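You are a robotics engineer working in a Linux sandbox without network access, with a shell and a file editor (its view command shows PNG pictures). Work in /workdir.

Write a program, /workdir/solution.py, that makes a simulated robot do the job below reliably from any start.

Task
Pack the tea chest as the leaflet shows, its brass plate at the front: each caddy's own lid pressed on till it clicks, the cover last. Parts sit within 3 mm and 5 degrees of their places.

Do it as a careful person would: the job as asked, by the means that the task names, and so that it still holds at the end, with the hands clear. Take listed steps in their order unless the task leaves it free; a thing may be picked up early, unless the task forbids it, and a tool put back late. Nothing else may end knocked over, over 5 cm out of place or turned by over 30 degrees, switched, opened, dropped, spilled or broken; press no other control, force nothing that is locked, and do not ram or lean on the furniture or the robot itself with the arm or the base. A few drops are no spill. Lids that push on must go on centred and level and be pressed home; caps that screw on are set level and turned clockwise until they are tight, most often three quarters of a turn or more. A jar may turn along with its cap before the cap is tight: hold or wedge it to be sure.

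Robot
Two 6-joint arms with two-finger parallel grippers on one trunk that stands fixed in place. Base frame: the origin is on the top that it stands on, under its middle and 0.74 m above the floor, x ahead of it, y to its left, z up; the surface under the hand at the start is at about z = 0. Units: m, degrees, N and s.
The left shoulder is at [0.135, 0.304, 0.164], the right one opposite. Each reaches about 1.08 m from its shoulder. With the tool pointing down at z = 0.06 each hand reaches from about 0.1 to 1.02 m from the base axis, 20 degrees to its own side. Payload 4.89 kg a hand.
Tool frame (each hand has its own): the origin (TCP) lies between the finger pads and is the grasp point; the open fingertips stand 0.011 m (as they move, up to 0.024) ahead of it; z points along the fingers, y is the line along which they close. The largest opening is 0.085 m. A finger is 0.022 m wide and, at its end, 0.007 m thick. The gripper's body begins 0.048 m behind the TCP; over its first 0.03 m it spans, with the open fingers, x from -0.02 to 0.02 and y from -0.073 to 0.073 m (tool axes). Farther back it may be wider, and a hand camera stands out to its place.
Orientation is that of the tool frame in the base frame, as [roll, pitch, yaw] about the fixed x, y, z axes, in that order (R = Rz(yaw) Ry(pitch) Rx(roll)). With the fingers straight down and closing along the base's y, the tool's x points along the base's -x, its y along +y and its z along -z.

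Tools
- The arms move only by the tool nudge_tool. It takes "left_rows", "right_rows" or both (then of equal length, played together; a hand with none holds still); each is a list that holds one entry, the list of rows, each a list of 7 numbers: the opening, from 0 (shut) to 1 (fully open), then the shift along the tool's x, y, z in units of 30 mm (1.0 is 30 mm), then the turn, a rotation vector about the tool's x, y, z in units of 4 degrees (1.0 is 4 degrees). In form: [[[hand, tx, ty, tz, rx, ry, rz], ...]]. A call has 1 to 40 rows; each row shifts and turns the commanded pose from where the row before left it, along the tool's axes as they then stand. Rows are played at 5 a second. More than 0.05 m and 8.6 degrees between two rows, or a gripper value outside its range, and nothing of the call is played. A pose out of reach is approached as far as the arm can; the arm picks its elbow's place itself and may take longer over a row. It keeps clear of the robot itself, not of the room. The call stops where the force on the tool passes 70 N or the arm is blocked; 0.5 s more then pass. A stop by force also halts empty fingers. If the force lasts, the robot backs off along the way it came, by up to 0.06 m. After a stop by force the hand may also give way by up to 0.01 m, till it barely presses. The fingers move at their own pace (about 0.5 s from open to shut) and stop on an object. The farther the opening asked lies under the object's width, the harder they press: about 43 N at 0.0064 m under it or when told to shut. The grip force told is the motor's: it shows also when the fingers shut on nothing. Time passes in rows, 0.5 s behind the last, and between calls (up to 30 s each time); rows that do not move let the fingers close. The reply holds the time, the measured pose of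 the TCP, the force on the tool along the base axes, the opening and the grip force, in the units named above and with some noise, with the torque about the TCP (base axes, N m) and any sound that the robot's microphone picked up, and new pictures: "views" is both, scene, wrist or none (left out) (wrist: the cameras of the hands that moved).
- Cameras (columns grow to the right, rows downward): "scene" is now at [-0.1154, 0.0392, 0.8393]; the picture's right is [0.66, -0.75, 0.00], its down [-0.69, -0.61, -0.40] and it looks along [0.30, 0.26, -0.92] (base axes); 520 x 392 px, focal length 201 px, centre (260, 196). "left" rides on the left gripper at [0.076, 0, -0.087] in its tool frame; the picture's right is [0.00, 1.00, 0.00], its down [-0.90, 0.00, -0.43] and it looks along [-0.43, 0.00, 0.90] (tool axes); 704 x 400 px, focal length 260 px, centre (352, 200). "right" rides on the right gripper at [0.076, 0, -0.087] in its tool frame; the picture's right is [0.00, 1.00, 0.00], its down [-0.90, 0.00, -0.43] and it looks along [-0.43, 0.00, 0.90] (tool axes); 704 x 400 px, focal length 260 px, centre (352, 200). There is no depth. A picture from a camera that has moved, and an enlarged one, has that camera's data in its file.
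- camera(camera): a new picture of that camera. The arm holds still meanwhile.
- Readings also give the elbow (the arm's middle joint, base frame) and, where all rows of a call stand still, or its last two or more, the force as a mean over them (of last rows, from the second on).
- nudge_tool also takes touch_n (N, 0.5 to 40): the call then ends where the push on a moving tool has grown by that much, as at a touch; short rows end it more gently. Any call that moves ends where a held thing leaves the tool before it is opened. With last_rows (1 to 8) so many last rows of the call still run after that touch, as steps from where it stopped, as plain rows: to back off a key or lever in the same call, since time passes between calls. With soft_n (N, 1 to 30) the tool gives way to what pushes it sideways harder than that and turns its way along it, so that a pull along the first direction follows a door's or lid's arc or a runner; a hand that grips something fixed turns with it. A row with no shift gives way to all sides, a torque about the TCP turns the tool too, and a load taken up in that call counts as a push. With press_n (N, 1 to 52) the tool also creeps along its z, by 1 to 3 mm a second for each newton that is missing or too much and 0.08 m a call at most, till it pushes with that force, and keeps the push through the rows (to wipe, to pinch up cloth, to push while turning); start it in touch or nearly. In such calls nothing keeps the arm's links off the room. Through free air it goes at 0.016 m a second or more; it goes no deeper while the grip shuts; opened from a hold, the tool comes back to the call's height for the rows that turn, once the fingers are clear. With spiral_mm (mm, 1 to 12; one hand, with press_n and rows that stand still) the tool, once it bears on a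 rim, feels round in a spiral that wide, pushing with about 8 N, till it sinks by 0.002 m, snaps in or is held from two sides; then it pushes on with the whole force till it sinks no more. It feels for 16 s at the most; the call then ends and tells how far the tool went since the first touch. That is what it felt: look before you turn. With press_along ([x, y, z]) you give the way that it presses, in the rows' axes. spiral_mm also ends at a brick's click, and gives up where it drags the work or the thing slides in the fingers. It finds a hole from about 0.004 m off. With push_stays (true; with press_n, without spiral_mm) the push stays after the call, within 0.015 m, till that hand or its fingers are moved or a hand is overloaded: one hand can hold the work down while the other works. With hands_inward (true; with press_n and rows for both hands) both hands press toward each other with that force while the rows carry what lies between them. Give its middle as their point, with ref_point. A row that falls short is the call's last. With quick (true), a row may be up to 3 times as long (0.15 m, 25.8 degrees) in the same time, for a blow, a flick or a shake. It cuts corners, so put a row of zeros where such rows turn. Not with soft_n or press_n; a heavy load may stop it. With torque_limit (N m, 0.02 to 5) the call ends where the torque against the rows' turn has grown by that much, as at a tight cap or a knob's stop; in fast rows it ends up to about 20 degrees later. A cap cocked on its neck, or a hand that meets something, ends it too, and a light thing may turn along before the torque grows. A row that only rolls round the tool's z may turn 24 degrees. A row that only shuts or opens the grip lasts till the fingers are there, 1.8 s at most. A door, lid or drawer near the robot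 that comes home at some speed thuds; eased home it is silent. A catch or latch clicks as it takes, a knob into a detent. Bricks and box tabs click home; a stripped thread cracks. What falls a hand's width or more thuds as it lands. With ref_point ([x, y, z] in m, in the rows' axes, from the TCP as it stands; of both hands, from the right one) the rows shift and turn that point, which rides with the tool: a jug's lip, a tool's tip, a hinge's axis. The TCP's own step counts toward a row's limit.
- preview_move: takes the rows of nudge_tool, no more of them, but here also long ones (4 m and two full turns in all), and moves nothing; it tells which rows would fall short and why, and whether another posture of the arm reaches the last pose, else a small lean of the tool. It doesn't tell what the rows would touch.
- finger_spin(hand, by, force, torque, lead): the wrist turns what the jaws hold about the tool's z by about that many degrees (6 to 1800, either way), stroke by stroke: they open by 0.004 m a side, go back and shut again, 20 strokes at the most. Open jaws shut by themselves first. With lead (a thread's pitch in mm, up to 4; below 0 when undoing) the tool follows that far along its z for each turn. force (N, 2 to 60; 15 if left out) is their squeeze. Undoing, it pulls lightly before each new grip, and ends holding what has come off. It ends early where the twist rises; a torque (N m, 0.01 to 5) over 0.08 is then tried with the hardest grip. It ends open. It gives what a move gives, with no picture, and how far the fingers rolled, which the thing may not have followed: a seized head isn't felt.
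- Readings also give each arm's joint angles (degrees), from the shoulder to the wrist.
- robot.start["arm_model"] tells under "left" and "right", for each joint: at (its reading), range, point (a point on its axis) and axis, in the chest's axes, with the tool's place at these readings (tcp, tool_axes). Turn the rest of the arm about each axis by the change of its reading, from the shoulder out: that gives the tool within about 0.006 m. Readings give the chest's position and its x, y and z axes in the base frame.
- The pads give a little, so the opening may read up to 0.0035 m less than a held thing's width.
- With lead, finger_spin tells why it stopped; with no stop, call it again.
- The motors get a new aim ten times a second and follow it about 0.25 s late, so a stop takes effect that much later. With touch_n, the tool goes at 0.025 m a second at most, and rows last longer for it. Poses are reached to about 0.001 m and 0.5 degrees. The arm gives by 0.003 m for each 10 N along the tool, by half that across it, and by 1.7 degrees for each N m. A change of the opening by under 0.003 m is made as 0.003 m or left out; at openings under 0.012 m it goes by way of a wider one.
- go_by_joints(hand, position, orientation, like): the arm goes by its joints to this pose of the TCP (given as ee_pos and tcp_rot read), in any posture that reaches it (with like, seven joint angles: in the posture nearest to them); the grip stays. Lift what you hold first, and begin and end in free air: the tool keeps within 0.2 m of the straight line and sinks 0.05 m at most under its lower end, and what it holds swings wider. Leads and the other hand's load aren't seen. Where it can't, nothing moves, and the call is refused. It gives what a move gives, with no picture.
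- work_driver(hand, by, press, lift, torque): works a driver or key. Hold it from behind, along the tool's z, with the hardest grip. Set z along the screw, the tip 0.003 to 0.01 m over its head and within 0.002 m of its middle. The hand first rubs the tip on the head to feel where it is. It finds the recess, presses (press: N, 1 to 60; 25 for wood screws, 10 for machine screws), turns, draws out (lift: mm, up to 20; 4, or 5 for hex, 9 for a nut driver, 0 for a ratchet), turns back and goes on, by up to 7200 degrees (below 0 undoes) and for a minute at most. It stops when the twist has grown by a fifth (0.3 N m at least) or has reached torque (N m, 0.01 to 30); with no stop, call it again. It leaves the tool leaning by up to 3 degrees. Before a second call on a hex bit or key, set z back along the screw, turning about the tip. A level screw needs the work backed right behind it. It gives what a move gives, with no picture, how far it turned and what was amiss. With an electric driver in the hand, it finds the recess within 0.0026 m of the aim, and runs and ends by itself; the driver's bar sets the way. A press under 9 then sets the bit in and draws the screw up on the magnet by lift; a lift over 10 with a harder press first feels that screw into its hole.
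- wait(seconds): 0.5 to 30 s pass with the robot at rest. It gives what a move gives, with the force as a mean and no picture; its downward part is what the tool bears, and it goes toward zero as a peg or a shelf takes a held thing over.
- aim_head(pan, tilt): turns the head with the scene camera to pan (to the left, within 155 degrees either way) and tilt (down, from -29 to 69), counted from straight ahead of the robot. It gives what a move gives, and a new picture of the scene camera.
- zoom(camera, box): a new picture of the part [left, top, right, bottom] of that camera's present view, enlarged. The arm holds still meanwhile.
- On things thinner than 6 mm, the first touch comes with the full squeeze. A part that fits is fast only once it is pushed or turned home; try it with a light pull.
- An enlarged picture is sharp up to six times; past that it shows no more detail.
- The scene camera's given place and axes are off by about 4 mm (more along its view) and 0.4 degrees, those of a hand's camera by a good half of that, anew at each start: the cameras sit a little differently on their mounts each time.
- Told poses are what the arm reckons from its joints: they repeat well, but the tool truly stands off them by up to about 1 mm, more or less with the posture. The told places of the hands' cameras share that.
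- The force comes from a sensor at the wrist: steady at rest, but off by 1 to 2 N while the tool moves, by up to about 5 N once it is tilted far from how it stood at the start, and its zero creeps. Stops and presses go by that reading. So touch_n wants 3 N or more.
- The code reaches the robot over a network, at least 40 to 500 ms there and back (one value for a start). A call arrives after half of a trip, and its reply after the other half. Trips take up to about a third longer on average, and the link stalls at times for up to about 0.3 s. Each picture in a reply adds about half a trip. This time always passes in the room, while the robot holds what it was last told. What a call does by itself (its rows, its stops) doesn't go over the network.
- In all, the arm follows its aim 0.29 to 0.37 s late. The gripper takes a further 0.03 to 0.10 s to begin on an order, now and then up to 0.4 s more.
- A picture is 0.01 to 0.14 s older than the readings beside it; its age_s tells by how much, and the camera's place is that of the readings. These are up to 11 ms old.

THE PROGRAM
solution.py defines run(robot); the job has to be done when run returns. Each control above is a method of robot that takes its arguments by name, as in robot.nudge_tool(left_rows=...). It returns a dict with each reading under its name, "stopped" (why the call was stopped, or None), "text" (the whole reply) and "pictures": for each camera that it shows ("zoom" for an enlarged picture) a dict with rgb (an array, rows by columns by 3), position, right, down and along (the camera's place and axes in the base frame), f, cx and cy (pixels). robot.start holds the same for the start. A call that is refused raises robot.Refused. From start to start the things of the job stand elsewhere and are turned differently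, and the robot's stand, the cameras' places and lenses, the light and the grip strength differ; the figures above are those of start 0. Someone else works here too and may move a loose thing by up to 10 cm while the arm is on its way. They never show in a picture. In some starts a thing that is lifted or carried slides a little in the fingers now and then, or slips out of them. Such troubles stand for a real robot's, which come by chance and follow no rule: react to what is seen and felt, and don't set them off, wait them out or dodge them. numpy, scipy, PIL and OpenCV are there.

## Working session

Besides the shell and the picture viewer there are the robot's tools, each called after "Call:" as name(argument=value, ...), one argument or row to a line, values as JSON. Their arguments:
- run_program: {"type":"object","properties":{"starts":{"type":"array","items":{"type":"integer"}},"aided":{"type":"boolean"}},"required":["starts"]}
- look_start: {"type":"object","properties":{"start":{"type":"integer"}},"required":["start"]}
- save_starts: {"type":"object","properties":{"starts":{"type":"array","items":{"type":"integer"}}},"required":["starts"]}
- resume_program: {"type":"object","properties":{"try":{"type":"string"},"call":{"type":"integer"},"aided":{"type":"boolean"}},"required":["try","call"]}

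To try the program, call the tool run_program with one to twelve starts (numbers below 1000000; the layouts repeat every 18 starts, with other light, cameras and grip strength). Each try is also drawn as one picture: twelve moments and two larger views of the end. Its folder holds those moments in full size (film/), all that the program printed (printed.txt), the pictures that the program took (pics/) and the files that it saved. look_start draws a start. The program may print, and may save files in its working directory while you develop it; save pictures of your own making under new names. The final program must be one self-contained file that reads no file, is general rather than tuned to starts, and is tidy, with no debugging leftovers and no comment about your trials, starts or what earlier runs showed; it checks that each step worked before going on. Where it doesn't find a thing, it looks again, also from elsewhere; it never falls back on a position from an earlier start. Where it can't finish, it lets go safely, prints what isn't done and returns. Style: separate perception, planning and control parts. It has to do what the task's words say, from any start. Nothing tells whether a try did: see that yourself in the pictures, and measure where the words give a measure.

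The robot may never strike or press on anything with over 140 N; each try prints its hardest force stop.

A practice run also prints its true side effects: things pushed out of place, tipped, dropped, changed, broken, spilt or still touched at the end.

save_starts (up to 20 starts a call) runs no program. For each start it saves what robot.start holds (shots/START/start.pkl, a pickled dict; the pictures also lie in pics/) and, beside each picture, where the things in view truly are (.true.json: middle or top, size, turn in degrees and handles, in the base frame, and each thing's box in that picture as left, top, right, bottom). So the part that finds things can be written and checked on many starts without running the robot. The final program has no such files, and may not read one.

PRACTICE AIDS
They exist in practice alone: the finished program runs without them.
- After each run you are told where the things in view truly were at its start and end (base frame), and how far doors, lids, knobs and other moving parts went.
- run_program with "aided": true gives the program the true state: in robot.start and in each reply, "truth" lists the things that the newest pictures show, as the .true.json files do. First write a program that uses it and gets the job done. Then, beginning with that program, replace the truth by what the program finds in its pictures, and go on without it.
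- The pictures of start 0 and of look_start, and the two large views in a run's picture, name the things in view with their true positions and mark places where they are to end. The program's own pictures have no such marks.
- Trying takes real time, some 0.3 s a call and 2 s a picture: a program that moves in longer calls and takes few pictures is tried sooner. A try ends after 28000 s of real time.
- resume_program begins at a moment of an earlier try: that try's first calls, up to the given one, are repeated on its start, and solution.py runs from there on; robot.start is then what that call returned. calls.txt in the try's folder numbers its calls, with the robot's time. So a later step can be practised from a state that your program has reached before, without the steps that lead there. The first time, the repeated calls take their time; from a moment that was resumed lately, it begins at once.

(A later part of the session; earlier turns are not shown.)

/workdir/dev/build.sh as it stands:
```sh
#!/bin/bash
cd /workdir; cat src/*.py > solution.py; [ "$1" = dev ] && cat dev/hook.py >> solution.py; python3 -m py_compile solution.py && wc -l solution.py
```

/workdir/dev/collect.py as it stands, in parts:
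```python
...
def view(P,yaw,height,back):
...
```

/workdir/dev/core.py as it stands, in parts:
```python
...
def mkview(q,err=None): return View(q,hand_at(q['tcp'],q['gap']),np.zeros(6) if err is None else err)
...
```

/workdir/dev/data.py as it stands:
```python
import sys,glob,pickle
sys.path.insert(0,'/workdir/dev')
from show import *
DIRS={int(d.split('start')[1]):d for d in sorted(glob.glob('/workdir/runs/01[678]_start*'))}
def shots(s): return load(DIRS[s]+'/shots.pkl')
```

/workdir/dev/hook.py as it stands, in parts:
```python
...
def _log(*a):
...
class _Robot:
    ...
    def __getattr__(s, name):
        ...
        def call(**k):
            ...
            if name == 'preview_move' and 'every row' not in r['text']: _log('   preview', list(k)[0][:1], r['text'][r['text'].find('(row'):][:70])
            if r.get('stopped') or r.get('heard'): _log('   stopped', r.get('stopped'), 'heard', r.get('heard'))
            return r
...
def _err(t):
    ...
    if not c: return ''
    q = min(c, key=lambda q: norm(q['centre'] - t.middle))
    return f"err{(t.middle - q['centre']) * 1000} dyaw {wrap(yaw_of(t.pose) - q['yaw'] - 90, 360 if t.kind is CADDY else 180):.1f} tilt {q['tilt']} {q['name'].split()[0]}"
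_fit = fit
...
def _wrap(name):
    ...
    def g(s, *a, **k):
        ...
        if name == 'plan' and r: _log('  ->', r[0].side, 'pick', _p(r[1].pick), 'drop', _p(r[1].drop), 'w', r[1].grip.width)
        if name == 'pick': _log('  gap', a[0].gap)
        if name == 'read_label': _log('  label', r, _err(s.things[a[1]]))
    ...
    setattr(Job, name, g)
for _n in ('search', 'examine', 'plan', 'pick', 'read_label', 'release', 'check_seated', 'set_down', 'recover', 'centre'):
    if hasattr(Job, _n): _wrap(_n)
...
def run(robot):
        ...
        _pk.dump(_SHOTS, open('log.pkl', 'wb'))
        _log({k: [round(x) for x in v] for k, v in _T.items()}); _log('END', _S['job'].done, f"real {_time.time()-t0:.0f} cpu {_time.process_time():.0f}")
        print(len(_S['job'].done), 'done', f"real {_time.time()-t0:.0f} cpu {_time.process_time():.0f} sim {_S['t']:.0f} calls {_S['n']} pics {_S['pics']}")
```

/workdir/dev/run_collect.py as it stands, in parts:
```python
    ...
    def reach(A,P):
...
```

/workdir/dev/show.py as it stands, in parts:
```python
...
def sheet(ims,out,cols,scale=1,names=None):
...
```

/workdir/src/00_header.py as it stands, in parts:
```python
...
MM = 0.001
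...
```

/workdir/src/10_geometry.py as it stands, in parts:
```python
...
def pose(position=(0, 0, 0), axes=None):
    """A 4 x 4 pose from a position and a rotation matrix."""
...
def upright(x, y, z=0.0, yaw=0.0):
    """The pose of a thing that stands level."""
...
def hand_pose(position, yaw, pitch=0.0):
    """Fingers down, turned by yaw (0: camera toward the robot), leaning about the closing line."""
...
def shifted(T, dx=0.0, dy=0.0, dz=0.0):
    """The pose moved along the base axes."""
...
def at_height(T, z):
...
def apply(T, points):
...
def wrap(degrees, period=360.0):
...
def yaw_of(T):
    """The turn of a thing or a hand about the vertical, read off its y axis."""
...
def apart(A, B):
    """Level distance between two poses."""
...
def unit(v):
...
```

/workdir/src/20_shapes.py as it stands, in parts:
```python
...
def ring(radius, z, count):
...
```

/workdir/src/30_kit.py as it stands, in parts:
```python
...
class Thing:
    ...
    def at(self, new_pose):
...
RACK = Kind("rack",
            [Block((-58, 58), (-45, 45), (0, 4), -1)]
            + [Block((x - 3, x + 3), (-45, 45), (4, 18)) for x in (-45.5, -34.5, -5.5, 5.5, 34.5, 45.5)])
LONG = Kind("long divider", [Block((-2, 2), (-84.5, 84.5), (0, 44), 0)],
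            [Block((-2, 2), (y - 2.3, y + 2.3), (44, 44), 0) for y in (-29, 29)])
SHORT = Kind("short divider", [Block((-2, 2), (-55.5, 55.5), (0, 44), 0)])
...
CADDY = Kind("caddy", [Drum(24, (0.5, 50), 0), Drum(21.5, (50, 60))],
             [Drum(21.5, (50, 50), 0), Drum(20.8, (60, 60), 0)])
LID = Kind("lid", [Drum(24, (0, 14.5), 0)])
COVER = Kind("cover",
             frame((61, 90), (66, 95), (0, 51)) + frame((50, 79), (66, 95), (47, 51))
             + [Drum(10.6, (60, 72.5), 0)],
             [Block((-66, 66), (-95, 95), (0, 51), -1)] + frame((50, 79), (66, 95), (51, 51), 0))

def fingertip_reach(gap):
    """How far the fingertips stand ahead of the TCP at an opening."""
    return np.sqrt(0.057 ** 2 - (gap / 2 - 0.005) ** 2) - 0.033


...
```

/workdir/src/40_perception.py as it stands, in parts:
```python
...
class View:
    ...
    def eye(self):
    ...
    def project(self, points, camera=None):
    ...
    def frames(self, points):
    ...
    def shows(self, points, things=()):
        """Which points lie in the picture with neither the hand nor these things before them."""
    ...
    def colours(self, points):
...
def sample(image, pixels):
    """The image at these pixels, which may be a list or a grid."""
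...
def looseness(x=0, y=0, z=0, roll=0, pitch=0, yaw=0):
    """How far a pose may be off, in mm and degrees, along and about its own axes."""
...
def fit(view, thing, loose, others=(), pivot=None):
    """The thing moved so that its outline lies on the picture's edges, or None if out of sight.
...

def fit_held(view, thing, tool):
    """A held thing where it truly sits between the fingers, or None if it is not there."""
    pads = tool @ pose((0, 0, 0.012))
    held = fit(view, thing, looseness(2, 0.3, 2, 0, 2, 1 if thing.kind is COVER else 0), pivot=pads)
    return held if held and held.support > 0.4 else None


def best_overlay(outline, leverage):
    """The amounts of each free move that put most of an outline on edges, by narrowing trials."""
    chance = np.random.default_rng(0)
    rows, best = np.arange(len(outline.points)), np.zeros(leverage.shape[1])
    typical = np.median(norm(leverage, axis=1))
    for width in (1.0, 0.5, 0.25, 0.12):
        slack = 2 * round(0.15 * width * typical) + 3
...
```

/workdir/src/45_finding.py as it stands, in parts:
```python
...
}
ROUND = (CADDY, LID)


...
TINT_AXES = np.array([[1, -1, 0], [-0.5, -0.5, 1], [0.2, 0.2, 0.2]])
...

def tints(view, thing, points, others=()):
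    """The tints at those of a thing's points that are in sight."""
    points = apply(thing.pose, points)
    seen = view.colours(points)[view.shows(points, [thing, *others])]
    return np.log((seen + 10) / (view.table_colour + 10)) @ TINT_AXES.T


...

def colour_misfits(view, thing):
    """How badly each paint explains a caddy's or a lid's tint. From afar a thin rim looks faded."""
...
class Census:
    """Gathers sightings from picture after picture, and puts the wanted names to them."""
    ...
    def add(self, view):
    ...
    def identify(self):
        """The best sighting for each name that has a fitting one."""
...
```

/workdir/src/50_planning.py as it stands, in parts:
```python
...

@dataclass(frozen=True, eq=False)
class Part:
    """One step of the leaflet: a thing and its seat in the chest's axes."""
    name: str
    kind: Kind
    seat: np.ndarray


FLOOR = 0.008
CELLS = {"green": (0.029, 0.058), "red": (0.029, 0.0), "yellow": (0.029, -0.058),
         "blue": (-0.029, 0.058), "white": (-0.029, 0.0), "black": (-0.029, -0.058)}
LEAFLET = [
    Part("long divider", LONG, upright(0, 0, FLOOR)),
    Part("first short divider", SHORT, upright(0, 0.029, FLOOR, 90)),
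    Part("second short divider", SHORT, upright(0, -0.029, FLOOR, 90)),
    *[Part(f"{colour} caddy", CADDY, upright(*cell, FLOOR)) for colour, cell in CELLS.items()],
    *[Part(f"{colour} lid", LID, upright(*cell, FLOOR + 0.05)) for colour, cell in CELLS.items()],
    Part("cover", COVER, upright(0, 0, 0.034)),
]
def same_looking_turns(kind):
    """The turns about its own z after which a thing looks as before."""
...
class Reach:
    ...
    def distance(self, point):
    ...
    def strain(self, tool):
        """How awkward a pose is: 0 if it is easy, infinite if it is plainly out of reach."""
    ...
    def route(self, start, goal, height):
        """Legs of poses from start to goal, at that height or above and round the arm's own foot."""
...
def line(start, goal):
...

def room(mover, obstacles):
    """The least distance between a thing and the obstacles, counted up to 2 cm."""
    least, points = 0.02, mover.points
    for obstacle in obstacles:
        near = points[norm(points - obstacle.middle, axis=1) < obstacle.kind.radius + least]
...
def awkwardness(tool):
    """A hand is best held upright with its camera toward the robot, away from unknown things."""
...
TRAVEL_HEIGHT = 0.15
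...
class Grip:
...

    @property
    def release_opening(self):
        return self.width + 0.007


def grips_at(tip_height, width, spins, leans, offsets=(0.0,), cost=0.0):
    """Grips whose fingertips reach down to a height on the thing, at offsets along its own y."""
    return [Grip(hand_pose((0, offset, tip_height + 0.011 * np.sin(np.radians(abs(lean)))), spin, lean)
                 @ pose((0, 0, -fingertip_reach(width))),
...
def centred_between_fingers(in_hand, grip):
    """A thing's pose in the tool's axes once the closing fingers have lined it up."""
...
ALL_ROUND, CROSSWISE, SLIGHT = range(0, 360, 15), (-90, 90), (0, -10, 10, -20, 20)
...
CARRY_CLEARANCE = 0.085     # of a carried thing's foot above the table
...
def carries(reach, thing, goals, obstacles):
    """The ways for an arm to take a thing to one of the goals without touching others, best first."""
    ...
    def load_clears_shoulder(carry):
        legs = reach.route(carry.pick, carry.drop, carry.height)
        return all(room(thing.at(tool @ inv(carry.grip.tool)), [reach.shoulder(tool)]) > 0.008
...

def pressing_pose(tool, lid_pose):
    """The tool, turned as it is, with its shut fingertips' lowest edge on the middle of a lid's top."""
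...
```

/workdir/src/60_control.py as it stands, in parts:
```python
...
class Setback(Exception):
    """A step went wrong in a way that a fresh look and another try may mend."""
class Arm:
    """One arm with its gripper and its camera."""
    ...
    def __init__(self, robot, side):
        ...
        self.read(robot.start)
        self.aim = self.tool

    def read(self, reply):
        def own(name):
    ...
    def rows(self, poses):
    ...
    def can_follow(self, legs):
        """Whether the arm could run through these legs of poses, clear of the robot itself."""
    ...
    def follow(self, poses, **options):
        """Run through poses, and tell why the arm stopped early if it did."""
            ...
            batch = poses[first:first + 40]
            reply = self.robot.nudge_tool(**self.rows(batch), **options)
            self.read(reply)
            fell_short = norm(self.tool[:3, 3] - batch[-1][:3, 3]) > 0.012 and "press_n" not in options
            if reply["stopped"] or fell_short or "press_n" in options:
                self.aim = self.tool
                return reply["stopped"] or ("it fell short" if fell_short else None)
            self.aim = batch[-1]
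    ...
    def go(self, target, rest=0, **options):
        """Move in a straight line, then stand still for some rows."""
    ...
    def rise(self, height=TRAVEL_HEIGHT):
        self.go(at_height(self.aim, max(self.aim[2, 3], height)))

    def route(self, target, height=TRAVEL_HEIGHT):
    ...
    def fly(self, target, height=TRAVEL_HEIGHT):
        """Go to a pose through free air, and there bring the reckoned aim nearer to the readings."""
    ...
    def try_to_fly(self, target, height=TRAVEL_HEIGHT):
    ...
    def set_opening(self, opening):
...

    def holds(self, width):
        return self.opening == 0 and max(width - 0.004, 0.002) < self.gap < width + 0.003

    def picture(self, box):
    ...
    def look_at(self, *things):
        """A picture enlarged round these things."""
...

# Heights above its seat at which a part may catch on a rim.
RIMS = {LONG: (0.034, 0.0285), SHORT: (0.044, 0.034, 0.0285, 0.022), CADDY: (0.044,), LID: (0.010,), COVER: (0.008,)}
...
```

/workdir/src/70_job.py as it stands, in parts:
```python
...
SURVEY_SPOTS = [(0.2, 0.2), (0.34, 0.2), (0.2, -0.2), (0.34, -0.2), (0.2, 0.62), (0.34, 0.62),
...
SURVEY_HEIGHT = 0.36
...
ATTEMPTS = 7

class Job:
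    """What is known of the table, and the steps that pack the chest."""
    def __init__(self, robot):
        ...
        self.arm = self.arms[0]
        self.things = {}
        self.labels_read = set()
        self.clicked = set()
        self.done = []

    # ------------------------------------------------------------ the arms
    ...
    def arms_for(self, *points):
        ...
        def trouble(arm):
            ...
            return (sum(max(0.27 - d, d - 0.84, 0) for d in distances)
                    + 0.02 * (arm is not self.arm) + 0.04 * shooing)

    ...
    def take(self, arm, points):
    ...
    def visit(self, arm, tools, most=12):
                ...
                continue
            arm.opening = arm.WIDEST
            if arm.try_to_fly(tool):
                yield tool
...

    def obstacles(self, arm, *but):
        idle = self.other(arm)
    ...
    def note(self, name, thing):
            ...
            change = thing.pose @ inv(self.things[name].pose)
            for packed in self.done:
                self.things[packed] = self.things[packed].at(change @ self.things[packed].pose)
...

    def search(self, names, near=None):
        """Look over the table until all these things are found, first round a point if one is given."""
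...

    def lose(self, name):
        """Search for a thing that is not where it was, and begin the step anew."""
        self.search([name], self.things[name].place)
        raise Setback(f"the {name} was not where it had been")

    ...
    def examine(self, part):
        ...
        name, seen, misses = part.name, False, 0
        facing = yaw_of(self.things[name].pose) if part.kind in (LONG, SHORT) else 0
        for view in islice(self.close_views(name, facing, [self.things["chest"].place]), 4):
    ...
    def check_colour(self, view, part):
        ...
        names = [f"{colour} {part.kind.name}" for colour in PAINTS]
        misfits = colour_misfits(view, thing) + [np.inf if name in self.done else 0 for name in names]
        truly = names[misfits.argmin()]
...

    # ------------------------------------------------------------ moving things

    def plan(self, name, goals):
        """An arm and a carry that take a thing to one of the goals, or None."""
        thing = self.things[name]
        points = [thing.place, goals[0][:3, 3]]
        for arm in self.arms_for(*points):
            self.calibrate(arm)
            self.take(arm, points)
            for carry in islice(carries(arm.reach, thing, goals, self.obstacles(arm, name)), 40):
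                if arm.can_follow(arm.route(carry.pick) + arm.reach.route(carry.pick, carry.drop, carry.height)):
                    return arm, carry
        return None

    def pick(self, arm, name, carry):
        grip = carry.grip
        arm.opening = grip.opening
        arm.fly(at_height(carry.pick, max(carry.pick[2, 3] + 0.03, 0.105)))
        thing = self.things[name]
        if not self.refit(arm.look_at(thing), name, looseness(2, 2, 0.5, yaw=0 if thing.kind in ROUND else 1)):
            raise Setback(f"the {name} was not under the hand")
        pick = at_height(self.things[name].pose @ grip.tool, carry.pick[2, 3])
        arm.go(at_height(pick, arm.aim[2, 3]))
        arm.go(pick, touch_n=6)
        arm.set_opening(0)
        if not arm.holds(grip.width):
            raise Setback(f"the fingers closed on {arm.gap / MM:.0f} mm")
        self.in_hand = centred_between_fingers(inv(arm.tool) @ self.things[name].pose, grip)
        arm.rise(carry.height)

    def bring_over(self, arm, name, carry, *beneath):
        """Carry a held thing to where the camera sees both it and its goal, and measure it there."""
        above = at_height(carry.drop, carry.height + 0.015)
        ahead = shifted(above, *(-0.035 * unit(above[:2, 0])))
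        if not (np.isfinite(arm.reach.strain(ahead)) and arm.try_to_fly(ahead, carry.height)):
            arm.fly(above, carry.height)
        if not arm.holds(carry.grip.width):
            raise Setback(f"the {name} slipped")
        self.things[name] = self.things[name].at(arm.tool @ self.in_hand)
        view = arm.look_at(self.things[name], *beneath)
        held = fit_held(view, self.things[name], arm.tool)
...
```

View /workdir/pics/a.png

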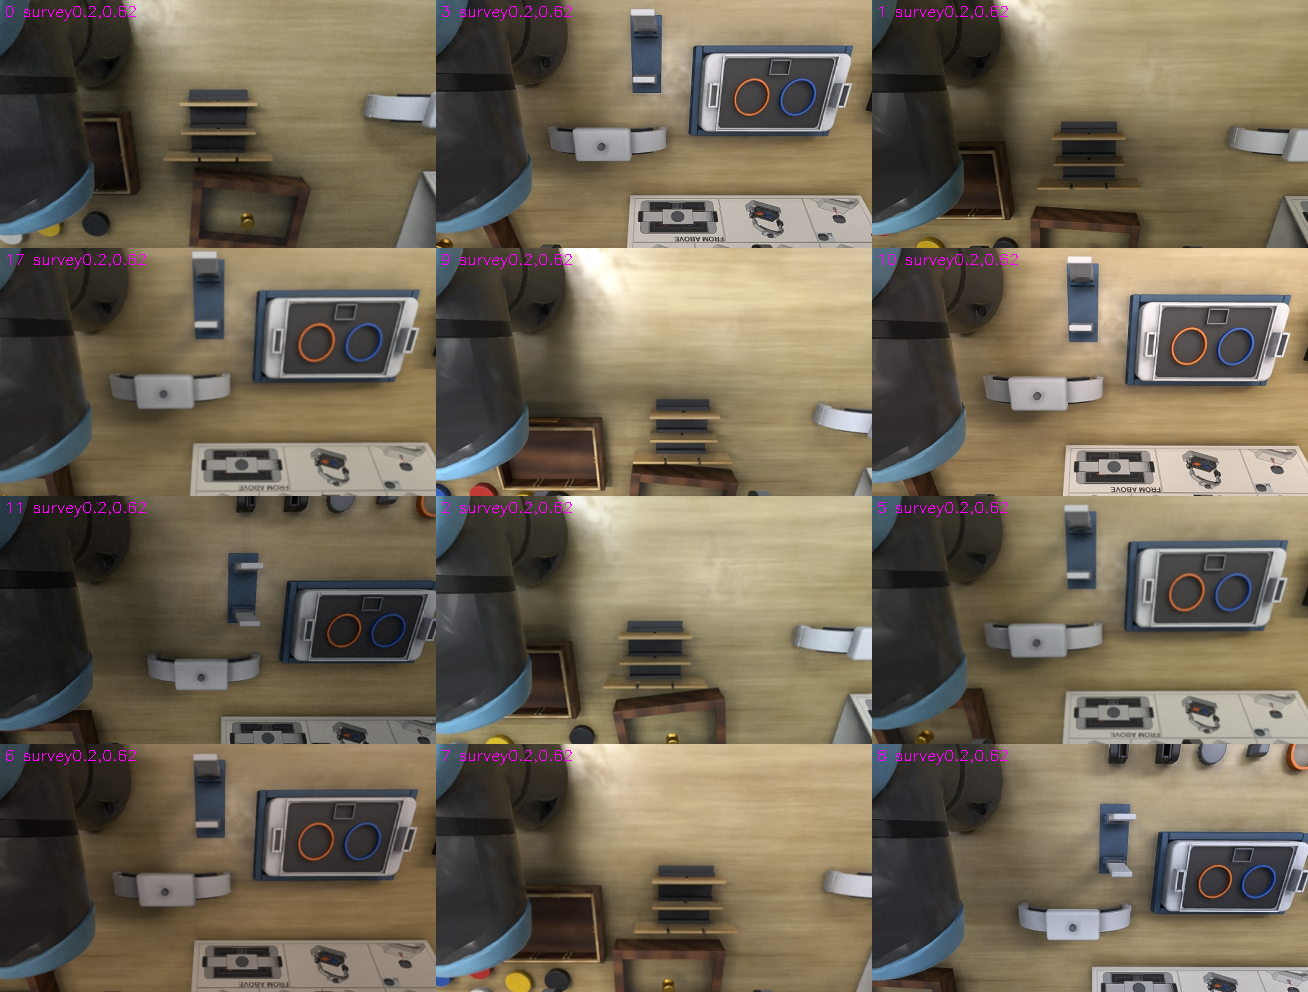

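```bash
cd /workdir; cat > dev/t.py <<'E'
from core import *
def is_bare(view, spot, radius):
    points = np.vstack([ring(r, 0, 160) for r in np.arange(0, radius, 0.002)]) + spot
    if not view.shows(points).all():
        return None
    slopes = norm([sample(slope, view.project(points)) for slope in view.contrast], axis=0)
    t = np.log((view.colours(points) + 10) / (view.table_colour + 10)) @ TINT_AXES.T
    return slopes.mean(axis=-1).max(), np.abs(t[:, :2]).max()
ims=[];nm=[]
for s,k in [(0,0),(0,4),(3,1),(10,0),(9,5),(9,3),(11,4),(6,1),(7,4)]:
    S=shots(s)
    q=[q for q in S if q['name'].startswith('survey')][k]
    v=mkview(q); im=v.image.clip(0,255).astype('u1').copy()
    for x in np.arange(0,0.6,0.04):
        for y in np.arange(-0.8,1,0.06):
            r=is_bare(v,np.array([x,y,0]),0.045)
            if r:
                p=v.project(np.array([x,y,0.]))
                ok=r[0]<0.03 and r[1]<0.25
                cv2.putText(im,f"{r[0]*1000:.0f}/{r[1]*100:.0f}",(int(p[0])-20,int(p[1])),0,0.38,(0,255,0) if ok else (255,0,0),1)
    ims.append(im);nm.append(f"{s} {q['name']}")
sheet(ims,'/workdir/pics/a.png',3,0.8,nm)
E
cd dev; python3 t.py
```

```text
(no output)
```

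View /workdir/pics/a.png

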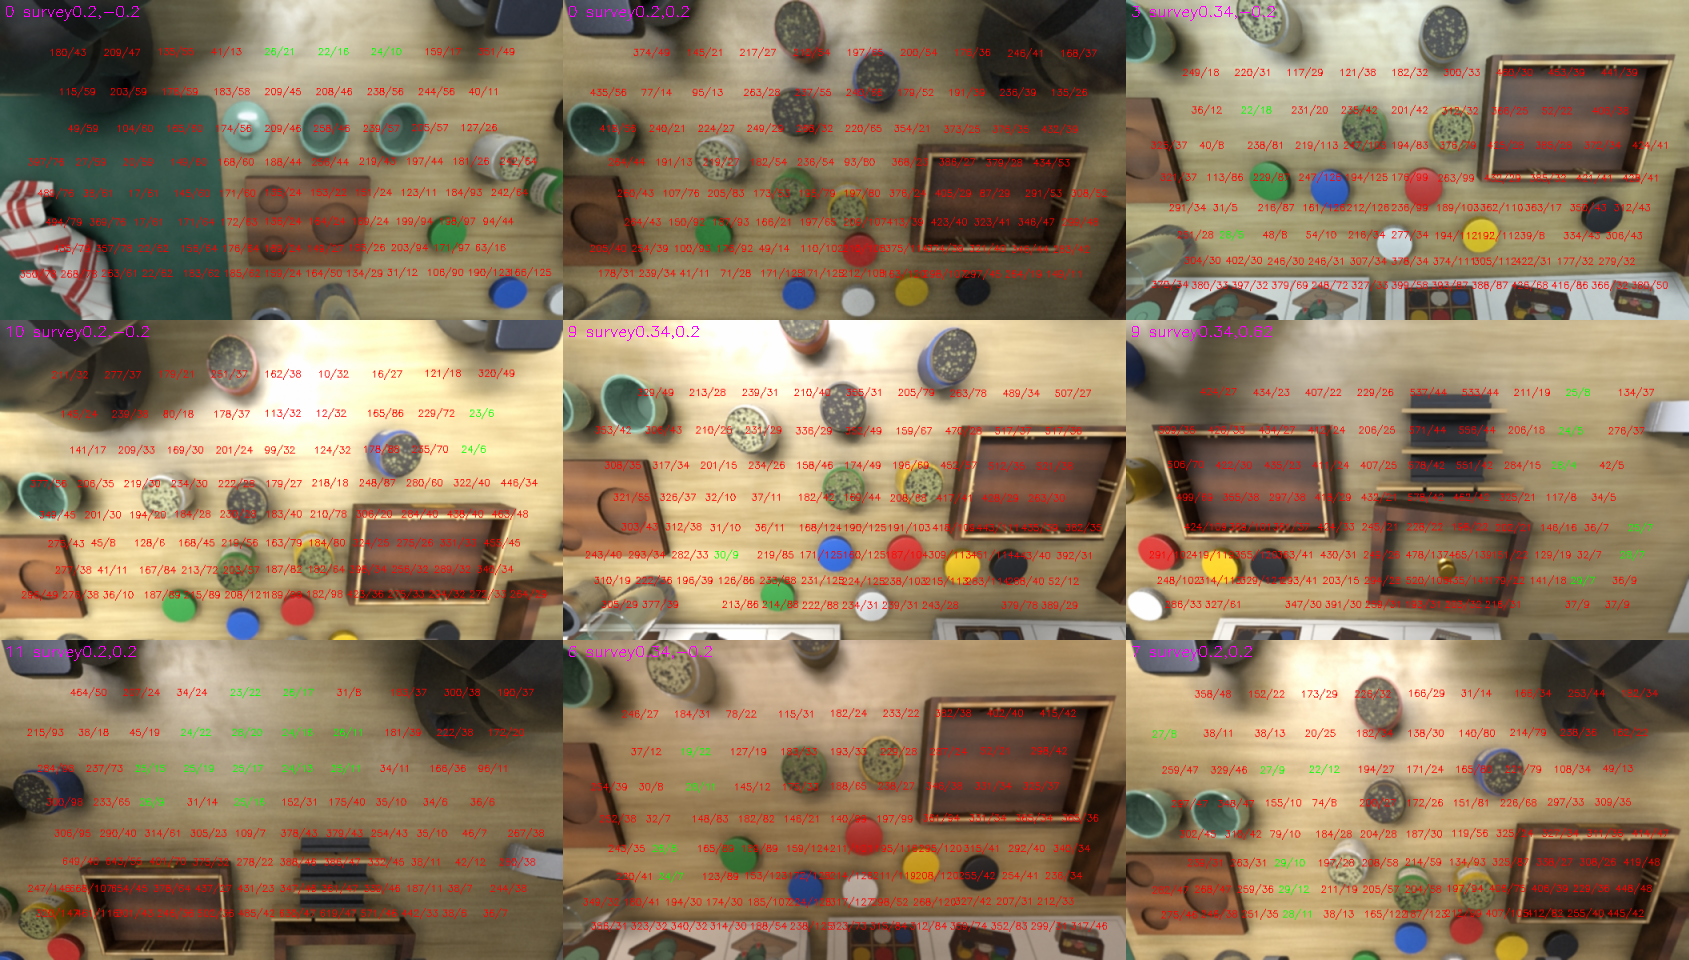

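```bash
cd /workdir; cp -r src /tmp/src_020; python3 - <<'E'
import re
def sub(f,a,b):
    s=open(f).read(); assert s.count(a)==1,(f,a,s.count(a)); open(f,'w').write(s.replace(a,b))
s=open('src/40_perception.py').read()
i=s.index('def fit_held'); j=s.index('def best_overlay')
s=s[:i]+'''def fit_held(view, thing, tool):
    """A held thing where it truly sits between the fingers, or None if it is not there.

    It is taken to have slid only if that explains the picture clearly better.
    """
    pads, swing = tool @ pose((0, 0, 0.012)), 1 if thing.kind is COVER else 0
    steady = fit(view, thing, looseness(0.5, 0.3, yaw=swing), pivot=pads)
    slid = fit(view, thing, looseness(2, 0.3, 2.5, 0, 2.5, swing), pivot=pads)
    held = slid if slid and (not steady or slid.support > steady.support + 0.08) else steady
    return held if held and held.support > 0.4 else None


'''+s[j:]
open('src/40_perception.py','w').write(s)
sub('src/45_finding.py','''def colour_misfits(''','''def is_bare(view, spot, radius):
    """Whether a picture shows nothing but table round a spot."""
    points = np.vstack([ring(r, 0, 160) for r in np.arange(0, radius, 2 * MM)]) + spot
    if not view.shows(points).all():
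        return False
    slopes = norm([sample(slope, view.project(points)) for slope in view.contrast], axis=0)
    return slopes.mean(axis=-1).max() < 0.055 and np.abs(tint_of(view, view.colours(points))[:, :2]).max() < 0.4


def colour_misfits(''')
sub('src/45_finding.py','''    seen = view.colours(points)[view.shows(points, [thing, *others])]
    return np.log((seen + 10) / (view.table_colour + 10)) @ TINT_AXES.T
''','''    return tint_of(view, view.colours(points)[view.shows(points, [thing, *others])])
''')
sub('src/45_finding.py','''def tints(view''','''def tint_of(view, colours):
    return np.log((colours + 10) / (view.table_colour + 10)) @ TINT_AXES.T


def tints(view''')
s=open('src/50_planning.py').read()
i=s.index('def pressing_pose')
s=s[:i]+'''def pressing_poses(reach, point, yaw):
    """Tool poses with the lowest edge of the shut fingertips on a point, those nearest to this yaw first."""
    def cost(tool):
        return reach.strain(tool) + awkwardness(upright(0, 0, 0, -yaw) @ tool)

    tools = [hand_pose(point, yaw + aside, lean) @ pose((0.011 * np.sign(lean), 0, -fingertip_reach(0)))
             for aside in range(-180, 180, 30) for lean in SLIGHT]
    return sorted((tool for tool in tools if np.isfinite(cost(tool))), key=cost)


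def resting_places(thing, reaches, obstacles):
    """Level poses on the table, clear of these obstacles, that the arms reach well; the best first."""
    def cost(place):
        distances = [reach.distance(place[:3, 3]) for reach in reaches]
        return sum(5 * max(0.3 - d, d - 0.8, 0) for d in distances) + apart(place, thing.pose)

    def is_free(place):
        flat = [obstacle.at(at_height(obstacle.pose, 0)) for obstacle in obstacles]
        return room(thing.at(place), flat, 0.04) >= 0.035

    places = [upright(x, y) for x in np.arange(0.16, 0.45, 0.02) for y in np.arange(-0.4, 0.85, 0.02)]
    return filter(is_free, sorted(places, key=cost))
'''
s=s.replace('''def room(mover, obstacles):
    """The least distance between a thing and the obstacles, counted up to 2 cm."""
    least, points = 0.02, mover.points
''','''def room(mover, obstacles, enough=0.02):
    """The least distance between a thing and the obstacles, counted up to what is enough."""
    least, points = enough, mover.points
''')
open('src/50_planning.py','w').write(s)

s=open('src/60_control.py').read()
i=s.index('# Heights above its seat')
s=s[:i]+'''# Heights above its seat at which a part may catch on a rim of the chest, a caddy or the rack.
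RIMS = {LONG: (0.034, 0.0285), SHORT: (0.044, 0.034, 0.0285, 0.022), CADDY: (0.044,), LID: (0.010,),
        COVER: (0.008,), RACK: (0.014,)}
SEATED_WITHIN = 0.0028
FEELING_STEPS = 1.1 * MM * np.array([step for step in product(range(-2, 3), repeat=2) if any(step)])


def feel_into_seat(arm, seat, rims=()):
    """Lower a held part until it rests, and tell how far above its seat that is.

    Each rim is tried gently. Where the part catches, the hand feels round for the way in.
    """
    arm.go(shifted(seat, dz=max(rims, default=0) + 0.005), rest=4)
    unloaded, aside = arm.force, np.zeros(2)

    def push_at(offset, height, **options):
        target = shifted(seat, *offset, height)
        arm.follow(line(arm.aim, target) + [target] * 2, **options)
        if not arm.holds():
            raise Setback("it left the fingers")
        return arm.force[2] - unloaded[2]

    def height_now():
        return arm.tool[2, 3] - seat[2, 3]

    for height in [rim - beyond for rim in rims for beyond in (0.0013, 0.003)]:
        push = push_at(aside, height)
        if push > 2.2:
            off_rim = unit(np.cross(arm.torque, (0, 0, 1))[:2])
            hint = 0.2 * np.clip((arm.force - unloaded)[:2], -1, 1) + 0.05 * off_rim
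            steps = sorted(FEELING_STEPS, key=lambda step: norm(step) - step @ hint)
            aside = next((aside + step for step in steps if push_at(aside + step, height) < push / 2), None)
            if aside is None:
                raise Setback("it caught on a rim")
    push_at(aside, 0.001, touch_n=5)
    height = height_now()
    while height > -0.012 and push_at(aside, height := height - 0.002) < 3.2:
        pass
    if height_now() > max(min(rims, default=0.01) - 0.003, SEATED_WITHIN) or height_now() < -0.008:
        raise Setback(f"it came to rest {height_now() / MM:.0f} mm above its seat")
    return height_now()


def press_down(arm, tool, forces):
    """Press straight down at this pose with each force in turn until a click, and tell the height reached."""
    arm.set_opening(0)
    arm.follow(line(arm.aim, shifted(tool, dz=-0.002)), touch_n=4)
    down = (arm.aim[:3, :3].T @ (0, 0, -1)).tolist()
    arm.sounds = ""
    for force in forces:
        arm.follow([arm.aim] * 6, press_n=force, press_along=down)
        if arm.heard_click():
            break
    return arm.tool[2, 3] - tool[2, 3]
'''
open('src/60_control.py','w').write(s)
f='src/60_control.py'
sub(f,'''            reply = self.robot.nudge_tool(**self.rows(batch), **options)
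            self.read(reply)
            fell_short = norm(self.tool[:3, 3] - batch[-1][:3, 3]) > 0.012 and "press_n" not in options
            if reply["stopped"] or fell_short or "press_n" in options:
                self.aim = self.tool
''','''            reply = self.robot.nudge_tool(**self.rows(batch), **options)
            self.read(reply)
            fell_short = self.aim_known and norm(self.tool[:3, 3] - batch[-1][:3, 3]) > 0.012
            if reply["stopped"] or fell_short or "press_n" in options:
                self.aim, self.aim_known = self.tool, False
''')
sub(f,'''        self.aim = self.tool

    def read''','''        self.aim, self.aim_known = self.tool, True      # the commanded pose, reckoned from the rows

    def read''')
sub(f,'''        self.go(at_height(self.aim, max(self.aim[2, 3], height)))
''','''        """Go straight up into free air. There the readings tell the aim, if a stop or a press left it unknown."""
        self.go(at_height(self.aim, max(self.aim[2, 3], height)), rest=0 if self.aim_known else 3)
        if not self.aim_known:
            self.aim, self.aim_known = self.tool, True
''')
sub(f,'''    def holds(self, width):
        return self.opening == 0 and max(width - 0.004, 0.002) < self.gap < width + 0.003
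''','''    def holds(self):
        return self.opening == 0 and self.gap > 0.002

    def heard_click(self):
        return "snap" in self.sounds or "click" in self.sounds
''')
s=open('src/70_job.py').read()
i=s.index('    # ------------------------------------------------------------ moving things')
s=s[:i]+'''    # ------------------------------------------------------------ moving things

    def plan(self, name, goals):
        """An arm and a carry that take a thing to one of the goals, or None."""
        thing = self.things[name]
        points = [thing.place, goals[0][:3, 3]]
        for arm in self.arms_for(*points):
            self.calibrate(arm)
            self.take(arm, points)
            for carry in islice(carries(arm.reach, thing, goals, self.obstacles(arm, name)), 40):
                if arm.can_follow(arm.route(carry.pick) + arm.reach.route(carry.pick, carry.drop, carry.height)):
                    return arm, carry
        return None

    def plan_relay(self, name, yaws):
        """An arm and a carry that take a thing to bare table where it is easier to get at, or None."""
        thing = self.things[name]
        nearest = [min((arm.reach for arm in self.arms), key=lambda reach: abs(reach.distance(point) - 0.55))
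                   for point in (thing.place, self.things["chest"].place)]
        margin = norm(thing.kind.points[:, :2], axis=1).max() + 0.025
        views, tried = [], []
        for place in islice(resting_places(thing, nearest, self.others(name)), 300):
            if not any(view.frames(ring(margin, 0, 8) + place[:3, 3]).all() for view in views):
                views += self.survey(place[:2, 3] + (0.05, 0), 0)
            if all(apart(place, before) > 0.05 for before in tried) and any(
                    is_bare(view, place[:3, 3], margin) for view in views):
                tried.append(place)
                found = self.plan(name, [place @ upright(0, 0, 0, yaw) for yaw in yaws])
                if found or len(tried) == 4:
                    return found
        return None

    def grasp(self, name, arm, carry, base):
        """Close the fingers on a thing, after a last look from just above it."""
        grip, thing = carry.grip, self.things[name]
        arm.opening = grip.opening
        arm.fly(at_height(carry.pick, max(carry.pick[2, 3] + 0.03, 0.105)))
        along = 0.3 if thing.kind in DIVIDERS else 2
        if not self.refit(arm.look_at(thing), name, looseness(2, along, yaw=0 if thing.kind in ROUND else 1)):
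            raise Setback(f"the {name} was not under the hand")
        pick = self.things[name].pose @ grip.tool
        arm.go(at_height(pick, arm.aim[2, 3]))
        arm.go(pick, touch_n=6)
        arm.set_opening(0)
        if not max(grip.width - 0.004, 0.002) < arm.gap < grip.width + 0.003:
            arm.set_opening(grip.opening)
            raise Setback(f"the fingers did not close on the {name}")
        in_hand = centred_between_fingers(inv(arm.tool) @ self.things[name].pose, grip)
        seat = inv(self.pose_of(base)) @ carry.goal
        self.load = Load(name, arm, grip, in_hand, arm.tool @ in_hand, base, seat)

    def fetch(self, part):
        """Take a part in hand for its seat or, if no arm can carry it there, for a better spot on the table."""
        self.examine(part)
        base = part.name.replace("lid", "caddy") if part.kind is LID else "chest"
        seat = self.things[base].pose @ (upright(0, 0, 0.05) if part.kind is LID else part.seat)
        goals = [seat @ upright(0, 0, 0, yaw) for yaw in same_looking_turns(part.kind)]
        found = (part.kind is not CADDY or part.name in self.labels_read) and self.plan(part.name, goals)
        if found:
            self.grasp(part.name, *found, base)
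        elif part.kind not in DIVIDERS and (found := self.plan_relay(part.name, (0, -30, 30))):
            self.grasp(part.name, *found, None)
        else:
            raise Setback("no arm can carry it")

    def bring_over(self, load, goal):
        """Carry the load to where the camera sees both it and its goal, and measure both there."""
        arm, name = load.arm, load.name
        arm.rise(load.height)
        self.take(arm, [goal[:3, 3]])
        above = at_height(goal @ load.grip.tool, load.height + 0.015)
        ahead = shifted(above, *(-0.035 * unit(above[:2, 0])))
        if not any(arm.try_to_fly(tool, load.height) for tool in (ahead, above) if np.isfinite(arm.reach.strain(tool))):
            raise Setback("its goal is out of reach")
        thing = self.things[name].at(arm.tool @ load.in_hand)
        view = arm.look_at(thing, self.things[load.base] if load.base else thing.at(goal))
        held = fit_held(view, thing, arm.tool)
        if held is None:
            raise Setback(f"the {name} was not seen in the hand")
        self.things[name], load.in_hand = held, inv(arm.tool) @ held.pose
        if load.base == "chest" and not self.refit(view, "chest", looseness(2, 2, 0.7, yaw=1)):
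            self.lose("chest")
        if held.kind is LID and load.base and not self.refit(view, load.base, looseness(2, 2)):
            self.lose("chest")

    def set_down(self, goal, rims=()):
        """Lower the load to a goal and let go of it. Tell how far above the goal it came to rest."""
        load, arm = self.load, self.load.arm
        tool = goal @ inv(load.in_hand)
        arm.go(at_height(tool, arm.aim[2, 3]))
        arm.sounds = ""
        height = feel_into_seat(arm, tool, rims)
        arm.go(at_height(arm.aim, arm.tool[2, 3] - 0.0005))
        arm.set_opening(load.grip.release_opening)
        self.things[load.name], self.load = self.things[load.name].at(goal), None
        arm.rise(arm.aim[2, 3] + 0.035)
        return height

    def deliver(self):
        """Take the load to its goal. After two failures it goes back, to be gripped afresh."""
        load = self.load
        load.tries += 1
        if load.tries > 2:
            self.put_back()
            return
        kind = self.things[load.name].kind
        self.bring_over(load, self.pose_of(load.base) @ load.seat)
        height = self.set_down(self.pose_of(load.base) @ load.seat, RIMS[kind] if load.base else ())
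        if load.base:
            self.packed.add(load.name)
            if load.arm.heard_click() or (kind is not LID and height < SEATED_WITHIN) or kind is CADDY:
                self.home.add(load.name)

    def put_back(self):
        load, arm = self.load, self.load.arm
        self.take(arm, [load.origin[:3, 3]])
        arm.fly(at_height(load.origin @ inv(load.in_hand), load.height), load.height)
        self.set_down(load.origin, RIMS[RACK] if self.things[load.name].kind in DIVIDERS else ())

    def press_home(self, part):
        """Press a lid until it clicks, or push another part down until its top is where it belongs."""
        thing = self.things[part.name]
        top = apply(thing.pose, (0, 0, part.kind.points[:, 2].max()))
        for arm in self.arms_for(top):
            for tool in pressing_poses(arm.reach, top, yaw_of(arm.tool))[:12]:
                lift = 0.02 if part.kind is LID else 0.035
                if arm.try_to_fly(shifted(tool, dz=lift), tool[2, 3] + lift):
                    height = press_down(arm, tool, (15, 25, 35, 45, 52) if part.kind is LID else (10,))
                    arm.rise()
                    if arm.heard_click() if part.kind is LID else height < SEATED_WITHIN:
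                        self.home.add(part.name)
                        return
                    self.unpack(part)
                    raise Setback("it did not go home")
        raise Setback("no arm can press it")

    def unpack(self, part):
        self.packed.discard(part.name)
        self.home.discard(part.name)

    def centre(self, part):
        """Shift a caddy to the middle of its cell, by its lid if it has one."""
        thing = self.things[part.name]
        goal = pose(apply(self.things["chest"].pose, part.seat[:3, 3]), thing.pose[:3, :3])
        found = self.plan(part.name, [goal])
        if not found:
            raise Setback("no arm can centre it")
        self.grasp(part.name, *found, "chest")
        self.load.arm.rise(self.load.arm.aim[2, 3] + 0.003)
        self.set_down(goal)

    def offset_from_seat(self, part):
        """How far a packed part lies from its seat, as seen from the first side that shows it; None if none does."""
        for view in islice(self.close_views("chest", 30), 3):
            if self.refit(view, "chest", looseness(2, 2, 0.7, yaw=1)):
                seat = self.things["chest"].pose @ part.seat
                self.things[part.name] = self.things[part.name].at(at_height(self.things[part.name].pose, seat[2, 3]))
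                across_only = part.kind in DIVIDERS
                if self.refit(view, part.name, looseness(1.5, 0 if across_only else 1.5)):
                    return apart(self.things[part.name].pose, seat)
        return None

    def check_seated(self, part):
        for tolerance in (0.0018, 0.0022, 0.0026):
            offset = self.offset_from_seat(part)
            if offset is not None and offset < (tolerance if part.kind in ROUND else 0.0026):
                return
            if offset is None or part.kind not in ROUND:
                break
            self.centre(part)
        self.unpack(part)
        raise Setback("it was not seen in its seat")

    # ------------------------------------------------------------ the whole job

    def take_stock(self):
        names = ["chest", "rack", *(part.name for part in LEAFLET if part.kind not in DIVIDERS)]
        self.search([name for name in names if name not in self.things])
        self.find_front()
        self.sort_out_rack()

    def install(self, part):
        """Go on with a part from whatever state it is in, until it is seen in its seat."""
        for _ in range(3):
            if part.name not in self.packed:
                if not self.load:
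                    self.fetch(part)
                self.deliver()
        if part.name not in self.packed:
            raise Setback("it did not get to its seat")
        if part.name not in self.home:
            self.press_home(part)
        self.check_seated(part)

    def recover(self):
        """Bring the working hand up into free air, and note it if its load has slipped out."""
        load = self.load
        if load and not load.arm.holds():
            fallen = load.arm.tool @ load.in_hand
            self.things[load.name] = self.things[load.name].at(upright(*fallen[:2, 3], 0, yaw_of(fallen)))
            self.labels_read.discard(load.name)
            self.load = None
        self.arm.rise(self.load.height if self.load else TRAVEL_HEIGHT)

    def persist(self, title, step, *arguments):
        """Try a step until it works, and tell whether it did."""
        for _ in range(ATTEMPTS):
            try:
                self.recover()
                step(*arguments)
                return True
            except (Setback, self.refused) as setback:
                print(f"{title}: {setback}")
        return False

    def withdraw(self):
        if self.load:
            self.put_back()
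        self.arm.opening = Arm.WIDEST
        self.arm.rise(0.3)

    def pack(self):
        """Follow the leaflet, with a second look at the lids before the cover hides them."""
        lids = [part for part in LEAFLET if part.kind is LID]
        steps = [*LEAFLET[:-1], *lids, LEAFLET[-1]]
        if self.persist("taking stock", self.take_stock):
            while steps and self.persist(steps[0].name, self.install, steps[0]):
                del steps[0]
        self.persist("withdrawing", self.withdraw)
        if steps:
            print("Not done:", ", ".join(part.name for part in LEAFLET if part in steps))
        else:
            print("The tea chest is packed.")


def run(robot):
    Job(robot).pack()
'''
open('src/70_job.py','w').write(s)
f='src/70_job.py'
sub(f,'''class Job:''','''@dataclass
class Load:
    """A thing in a hand: where it came from, and its seat in the axes of a named thing or of the table."""
    name: str
    arm: Arm
    grip: Grip
    in_hand: np.ndarray
    origin: np.ndarray
    base: str | None
    seat: np.ndarray
    tries: int = 0

    @property
    def height(self):
        return self.grip.carrying_height


class Job:''')
sub(f,'''        self.things = {}
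        self.labels_read = set()
        self.clicked = set()
        self.done = []
''','''        self.refused = robot.Refused
        self.things = {}
        self.load = None
        self.labels_read = set()
        self.packed = set()     # let go of in the chest
        self.home = set()       # and felt or heard to be right down
''')
sub(f,'''                    + 0.02 * (arm is not self.arm) + 0.04 * shooing)''','''                    + 0.02 * (arm is not self.arm) + 0.04 * shooing + 0.3 * arm.holds())''')
sub(f,'''            arm.opening = arm.WIDEST
            if arm.try_to_fly(tool):''','''            if not arm.holds():
                arm.opening = arm.WIDEST
            if arm.try_to_fly(tool):''')
sub(f,'''            for packed in self.done:''','''            for packed in self.packed:''')
sub(f,'''np.inf if name in self.done else 0''','''np.inf if name in self.packed else 0''')
sub(f,'''    def obstacles(self''','''    def pose_of(self, name):
        return self.things[name].pose if name else np.eye(4)

    def obstacles(self''')
s=open(f).read()
i=s.index('    def search(self'); j=s.index('    def lose(self')
s=s[:i]+'''    def survey(self, spot, yaw):
        """A wide picture from high above a spot, in a list that is empty if no arm gets there."""
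        tool = hand_pose((*spot, SURVEY_HEIGHT), yaw)
        for arm in self.arms_for(tool[:3, 3]):
            for _ in self.visit(arm, [tool]):
                return [arm.picture(ABOVE_FINGERS)]
        return []

    def search(self, names, near=None):
        """Look over the table until all these things are found, first round a point if one is given."""
        stations = [] if near is None else [(near[:2], yaw) for yaw in (0, 70, -70)]
        census, found = Census(names, self.others(*names)), {}
        for spot, yaw in stations + [(spot, yaw) for yaw in (0, 70) for spot in SURVEY_SPOTS]:
            if len(found) == len(names):
                break
            for view in self.survey(spot, yaw):
                census.add(view)
            found = census.identify()
        for name, thing in found.items():
            before = self.things.setdefault(name, thing)
            turned = wrap(yaw_of(thing.pose) - yaw_of(before.pose), 180)
            self.note(name, thing.at(upright(*thing.place, yaw_of(before.pose) + turned)))
            self.labels_read.discard(name)
        if len(found) < len(names):
            raise Setback("not found: " + ", ".join(name for name in names if name not in found))

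'''+s[j:]
s=s.replace("if part.kind in (LONG, SHORT) else 0","if part.kind in DIVIDERS else 0").replace("carry.height","carry.grip.carrying_height")
open(f,'w').write(s)
sub('src/45_finding.py','ROUND = (CADDY, LID)\n','')
sub('src/30_kit.py','''

def fingertip_reach''','''ROUND, DIVIDERS = (CADDY, LID), (LONG, SHORT)


def fingertip_reach''')
f='src/50_planning.py'
sub(f,'''
    @property
    def height(self):
        return CARRY_CLEARANCE + self.grip.tool[2, 3]
''','')
sub(f,'''        return self.width + 0.007
''','''        return self.width + 0.007

    @property
    def carrying_height(self):
        return CARRY_CLEARANCE + self.tool[2, 3]
''')
sub(f,'carry.height','carry.grip.carrying_height')
E
sed -n '/def examine/,/def check_colour/p' src/70_job.py; python3 - <<'E'
import sys,glob
for f in sorted(glob.glob('/workdir/src/[0-5]*.py')): exec(compile(open(f).read(),f,'exec'))
for lean in (20,-20):
    t=hand_pose((0,0,0),0,lean) @ pose((0.011 * np.sign(lean), 0, -fingertip_reach(0)))
    print(lean,apply(t,[(0.011,0,fingertip_reach(0)),(-0.011,0,fingertip_reach(0))]))
E
```

```text
    def examine(self, part):
        """Look closely at a part on the table: its place, its colour and a caddy's label."""
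        name, seen, misses = part.name, False, 0
        facing = yaw_of(self.things[name].pose) if part.kind in DIVIDERS else 0
        for view in islice(self.close_views(name, facing, [self.things["chest"].place]), 4):
            if not self.refit(view, name, looseness(4, 4, yaw=0 if part.kind in ROUND else 2)):
                misses += 1
                if misses == 2:
                    break
                continue
            if part.kind in ROUND and not seen:
                self.check_colour(view, part)
            seen = True
            if part.kind is not CADDY or name in self.labels_read or self.read_label(view, name):
                break
        if misses and not seen:
            self.lose(name)

    def check_colour(self, view, part):
20 [[-0.02067324  0.          0.00752444]
 [ 0.          0.          0.        ]]
-20 [[0.         0.         0.        ]
 [0.02067324 0.         0.00752444]]
```

```bash
cd /workdir; python3 - <<'E'
def sub(f,a,b):
    s=open(f).read(); assert s.count(a)==1,(f,a,s.count(a)); open(f,'w').write(s.replace(a,b))
f='src/70_job.py'
s=open(f).read()
i=s.index('    def examine(self'); j=s.index('    def check_colour(self')
s=s[:i]+'''    def examine(self, part):
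        """Look closely at a part: its place, its colour and a caddy's label."""
        name, seen_from = part.name, []
        facing = yaw_of(self.things[name].pose) if part.kind in DIVIDERS else 0
        for earlier, view in enumerate(islice(self.close_views(name, facing, [self.things["chest"].place]), 4)):
            if self.refit(view, name, looseness(4, 4, yaw=0 if part.kind in ROUND else 2)):
                if part.kind in ROUND and not seen_from:
                    self.check_colour(view, part)
                seen_from.append(unit(view.eye - self.things[name].place))
                if part.kind is not CADDY or name in self.labels_read or self.read_label(view, name):
                    return
            elif earlier and not seen_from:
                break
        if not seen_from:
            self.lose(name)
        blank_side = np.degrees(np.arctan2(*np.sum(seen_from, axis=0)[1::-1]))
        self.things[name] = self.things[name].at(upright(*self.things[name].place, blank_side))

'''+s[j:]
open(f,'w').write(s)
sub(f,'''        self.search([name], self.things[name].place)
''','''        if self.things[name].kind not in DIVIDERS:
            self.search([name], self.things[name].place)
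''')
sub('src/50_planning.py','''    def is_free(place):
        flat = [obstacle.at(at_height(obstacle.pose, 0)) for obstacle in obstacles]
        return room(thing.at(place), flat, 0.04) >= 0.035

''','')
sub('src/50_planning.py','''    return filter(is_free, sorted(places, key=cost))''','''    return (place for place in sorted(places, key=cost) if room(thing.at(place), obstacles, 0.04) > 0.035)''')
f='dev/hook.py'
sub(f,"('search', 'examine', 'plan', 'pick', 'read_label', 'release', 'check_seated', 'set_down', 'recover', 'centre')","('search', 'examine', 'plan', 'plan_relay', 'grasp', 'read_label', 'bring_over', 'check_seated', 'offset_from_seat', 'set_down', 'put_back', 'press_home', 'centre', 'install')")
sub(f,"        if name == 'pick': _log('  gap', a[0].gap)","        if name == 'grasp': _log('  gap', a[1].gap)\n        if name in ('set_down', 'offset_from_seat'): _log('  =>', name, r and round(r * 1000, 1))")
sub(f,"_S['job'].done, f","sorted(_S['job'].home), f")
sub(f,"len(_S['job'].done)","len(_S['job'].home)")
sub(f,"if r.get('stopped') or r.get('heard'): _log('   stopped', r.get('stopped'), 'heard', r.get('heard'))","if r.get('stopped') or r.get('heard'): _log('   stopped', str(r.get('stopped'))[:110], 'heard', r.get('heard'), 'gap', r.get('left_finger_gap'), r.get('right_finger_gap'))")
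sub(f,"tilt {q['tilt']}","TILT {q['tilt']}")
E
dev/build.sh dev
```

```text
1673 solution.py
```

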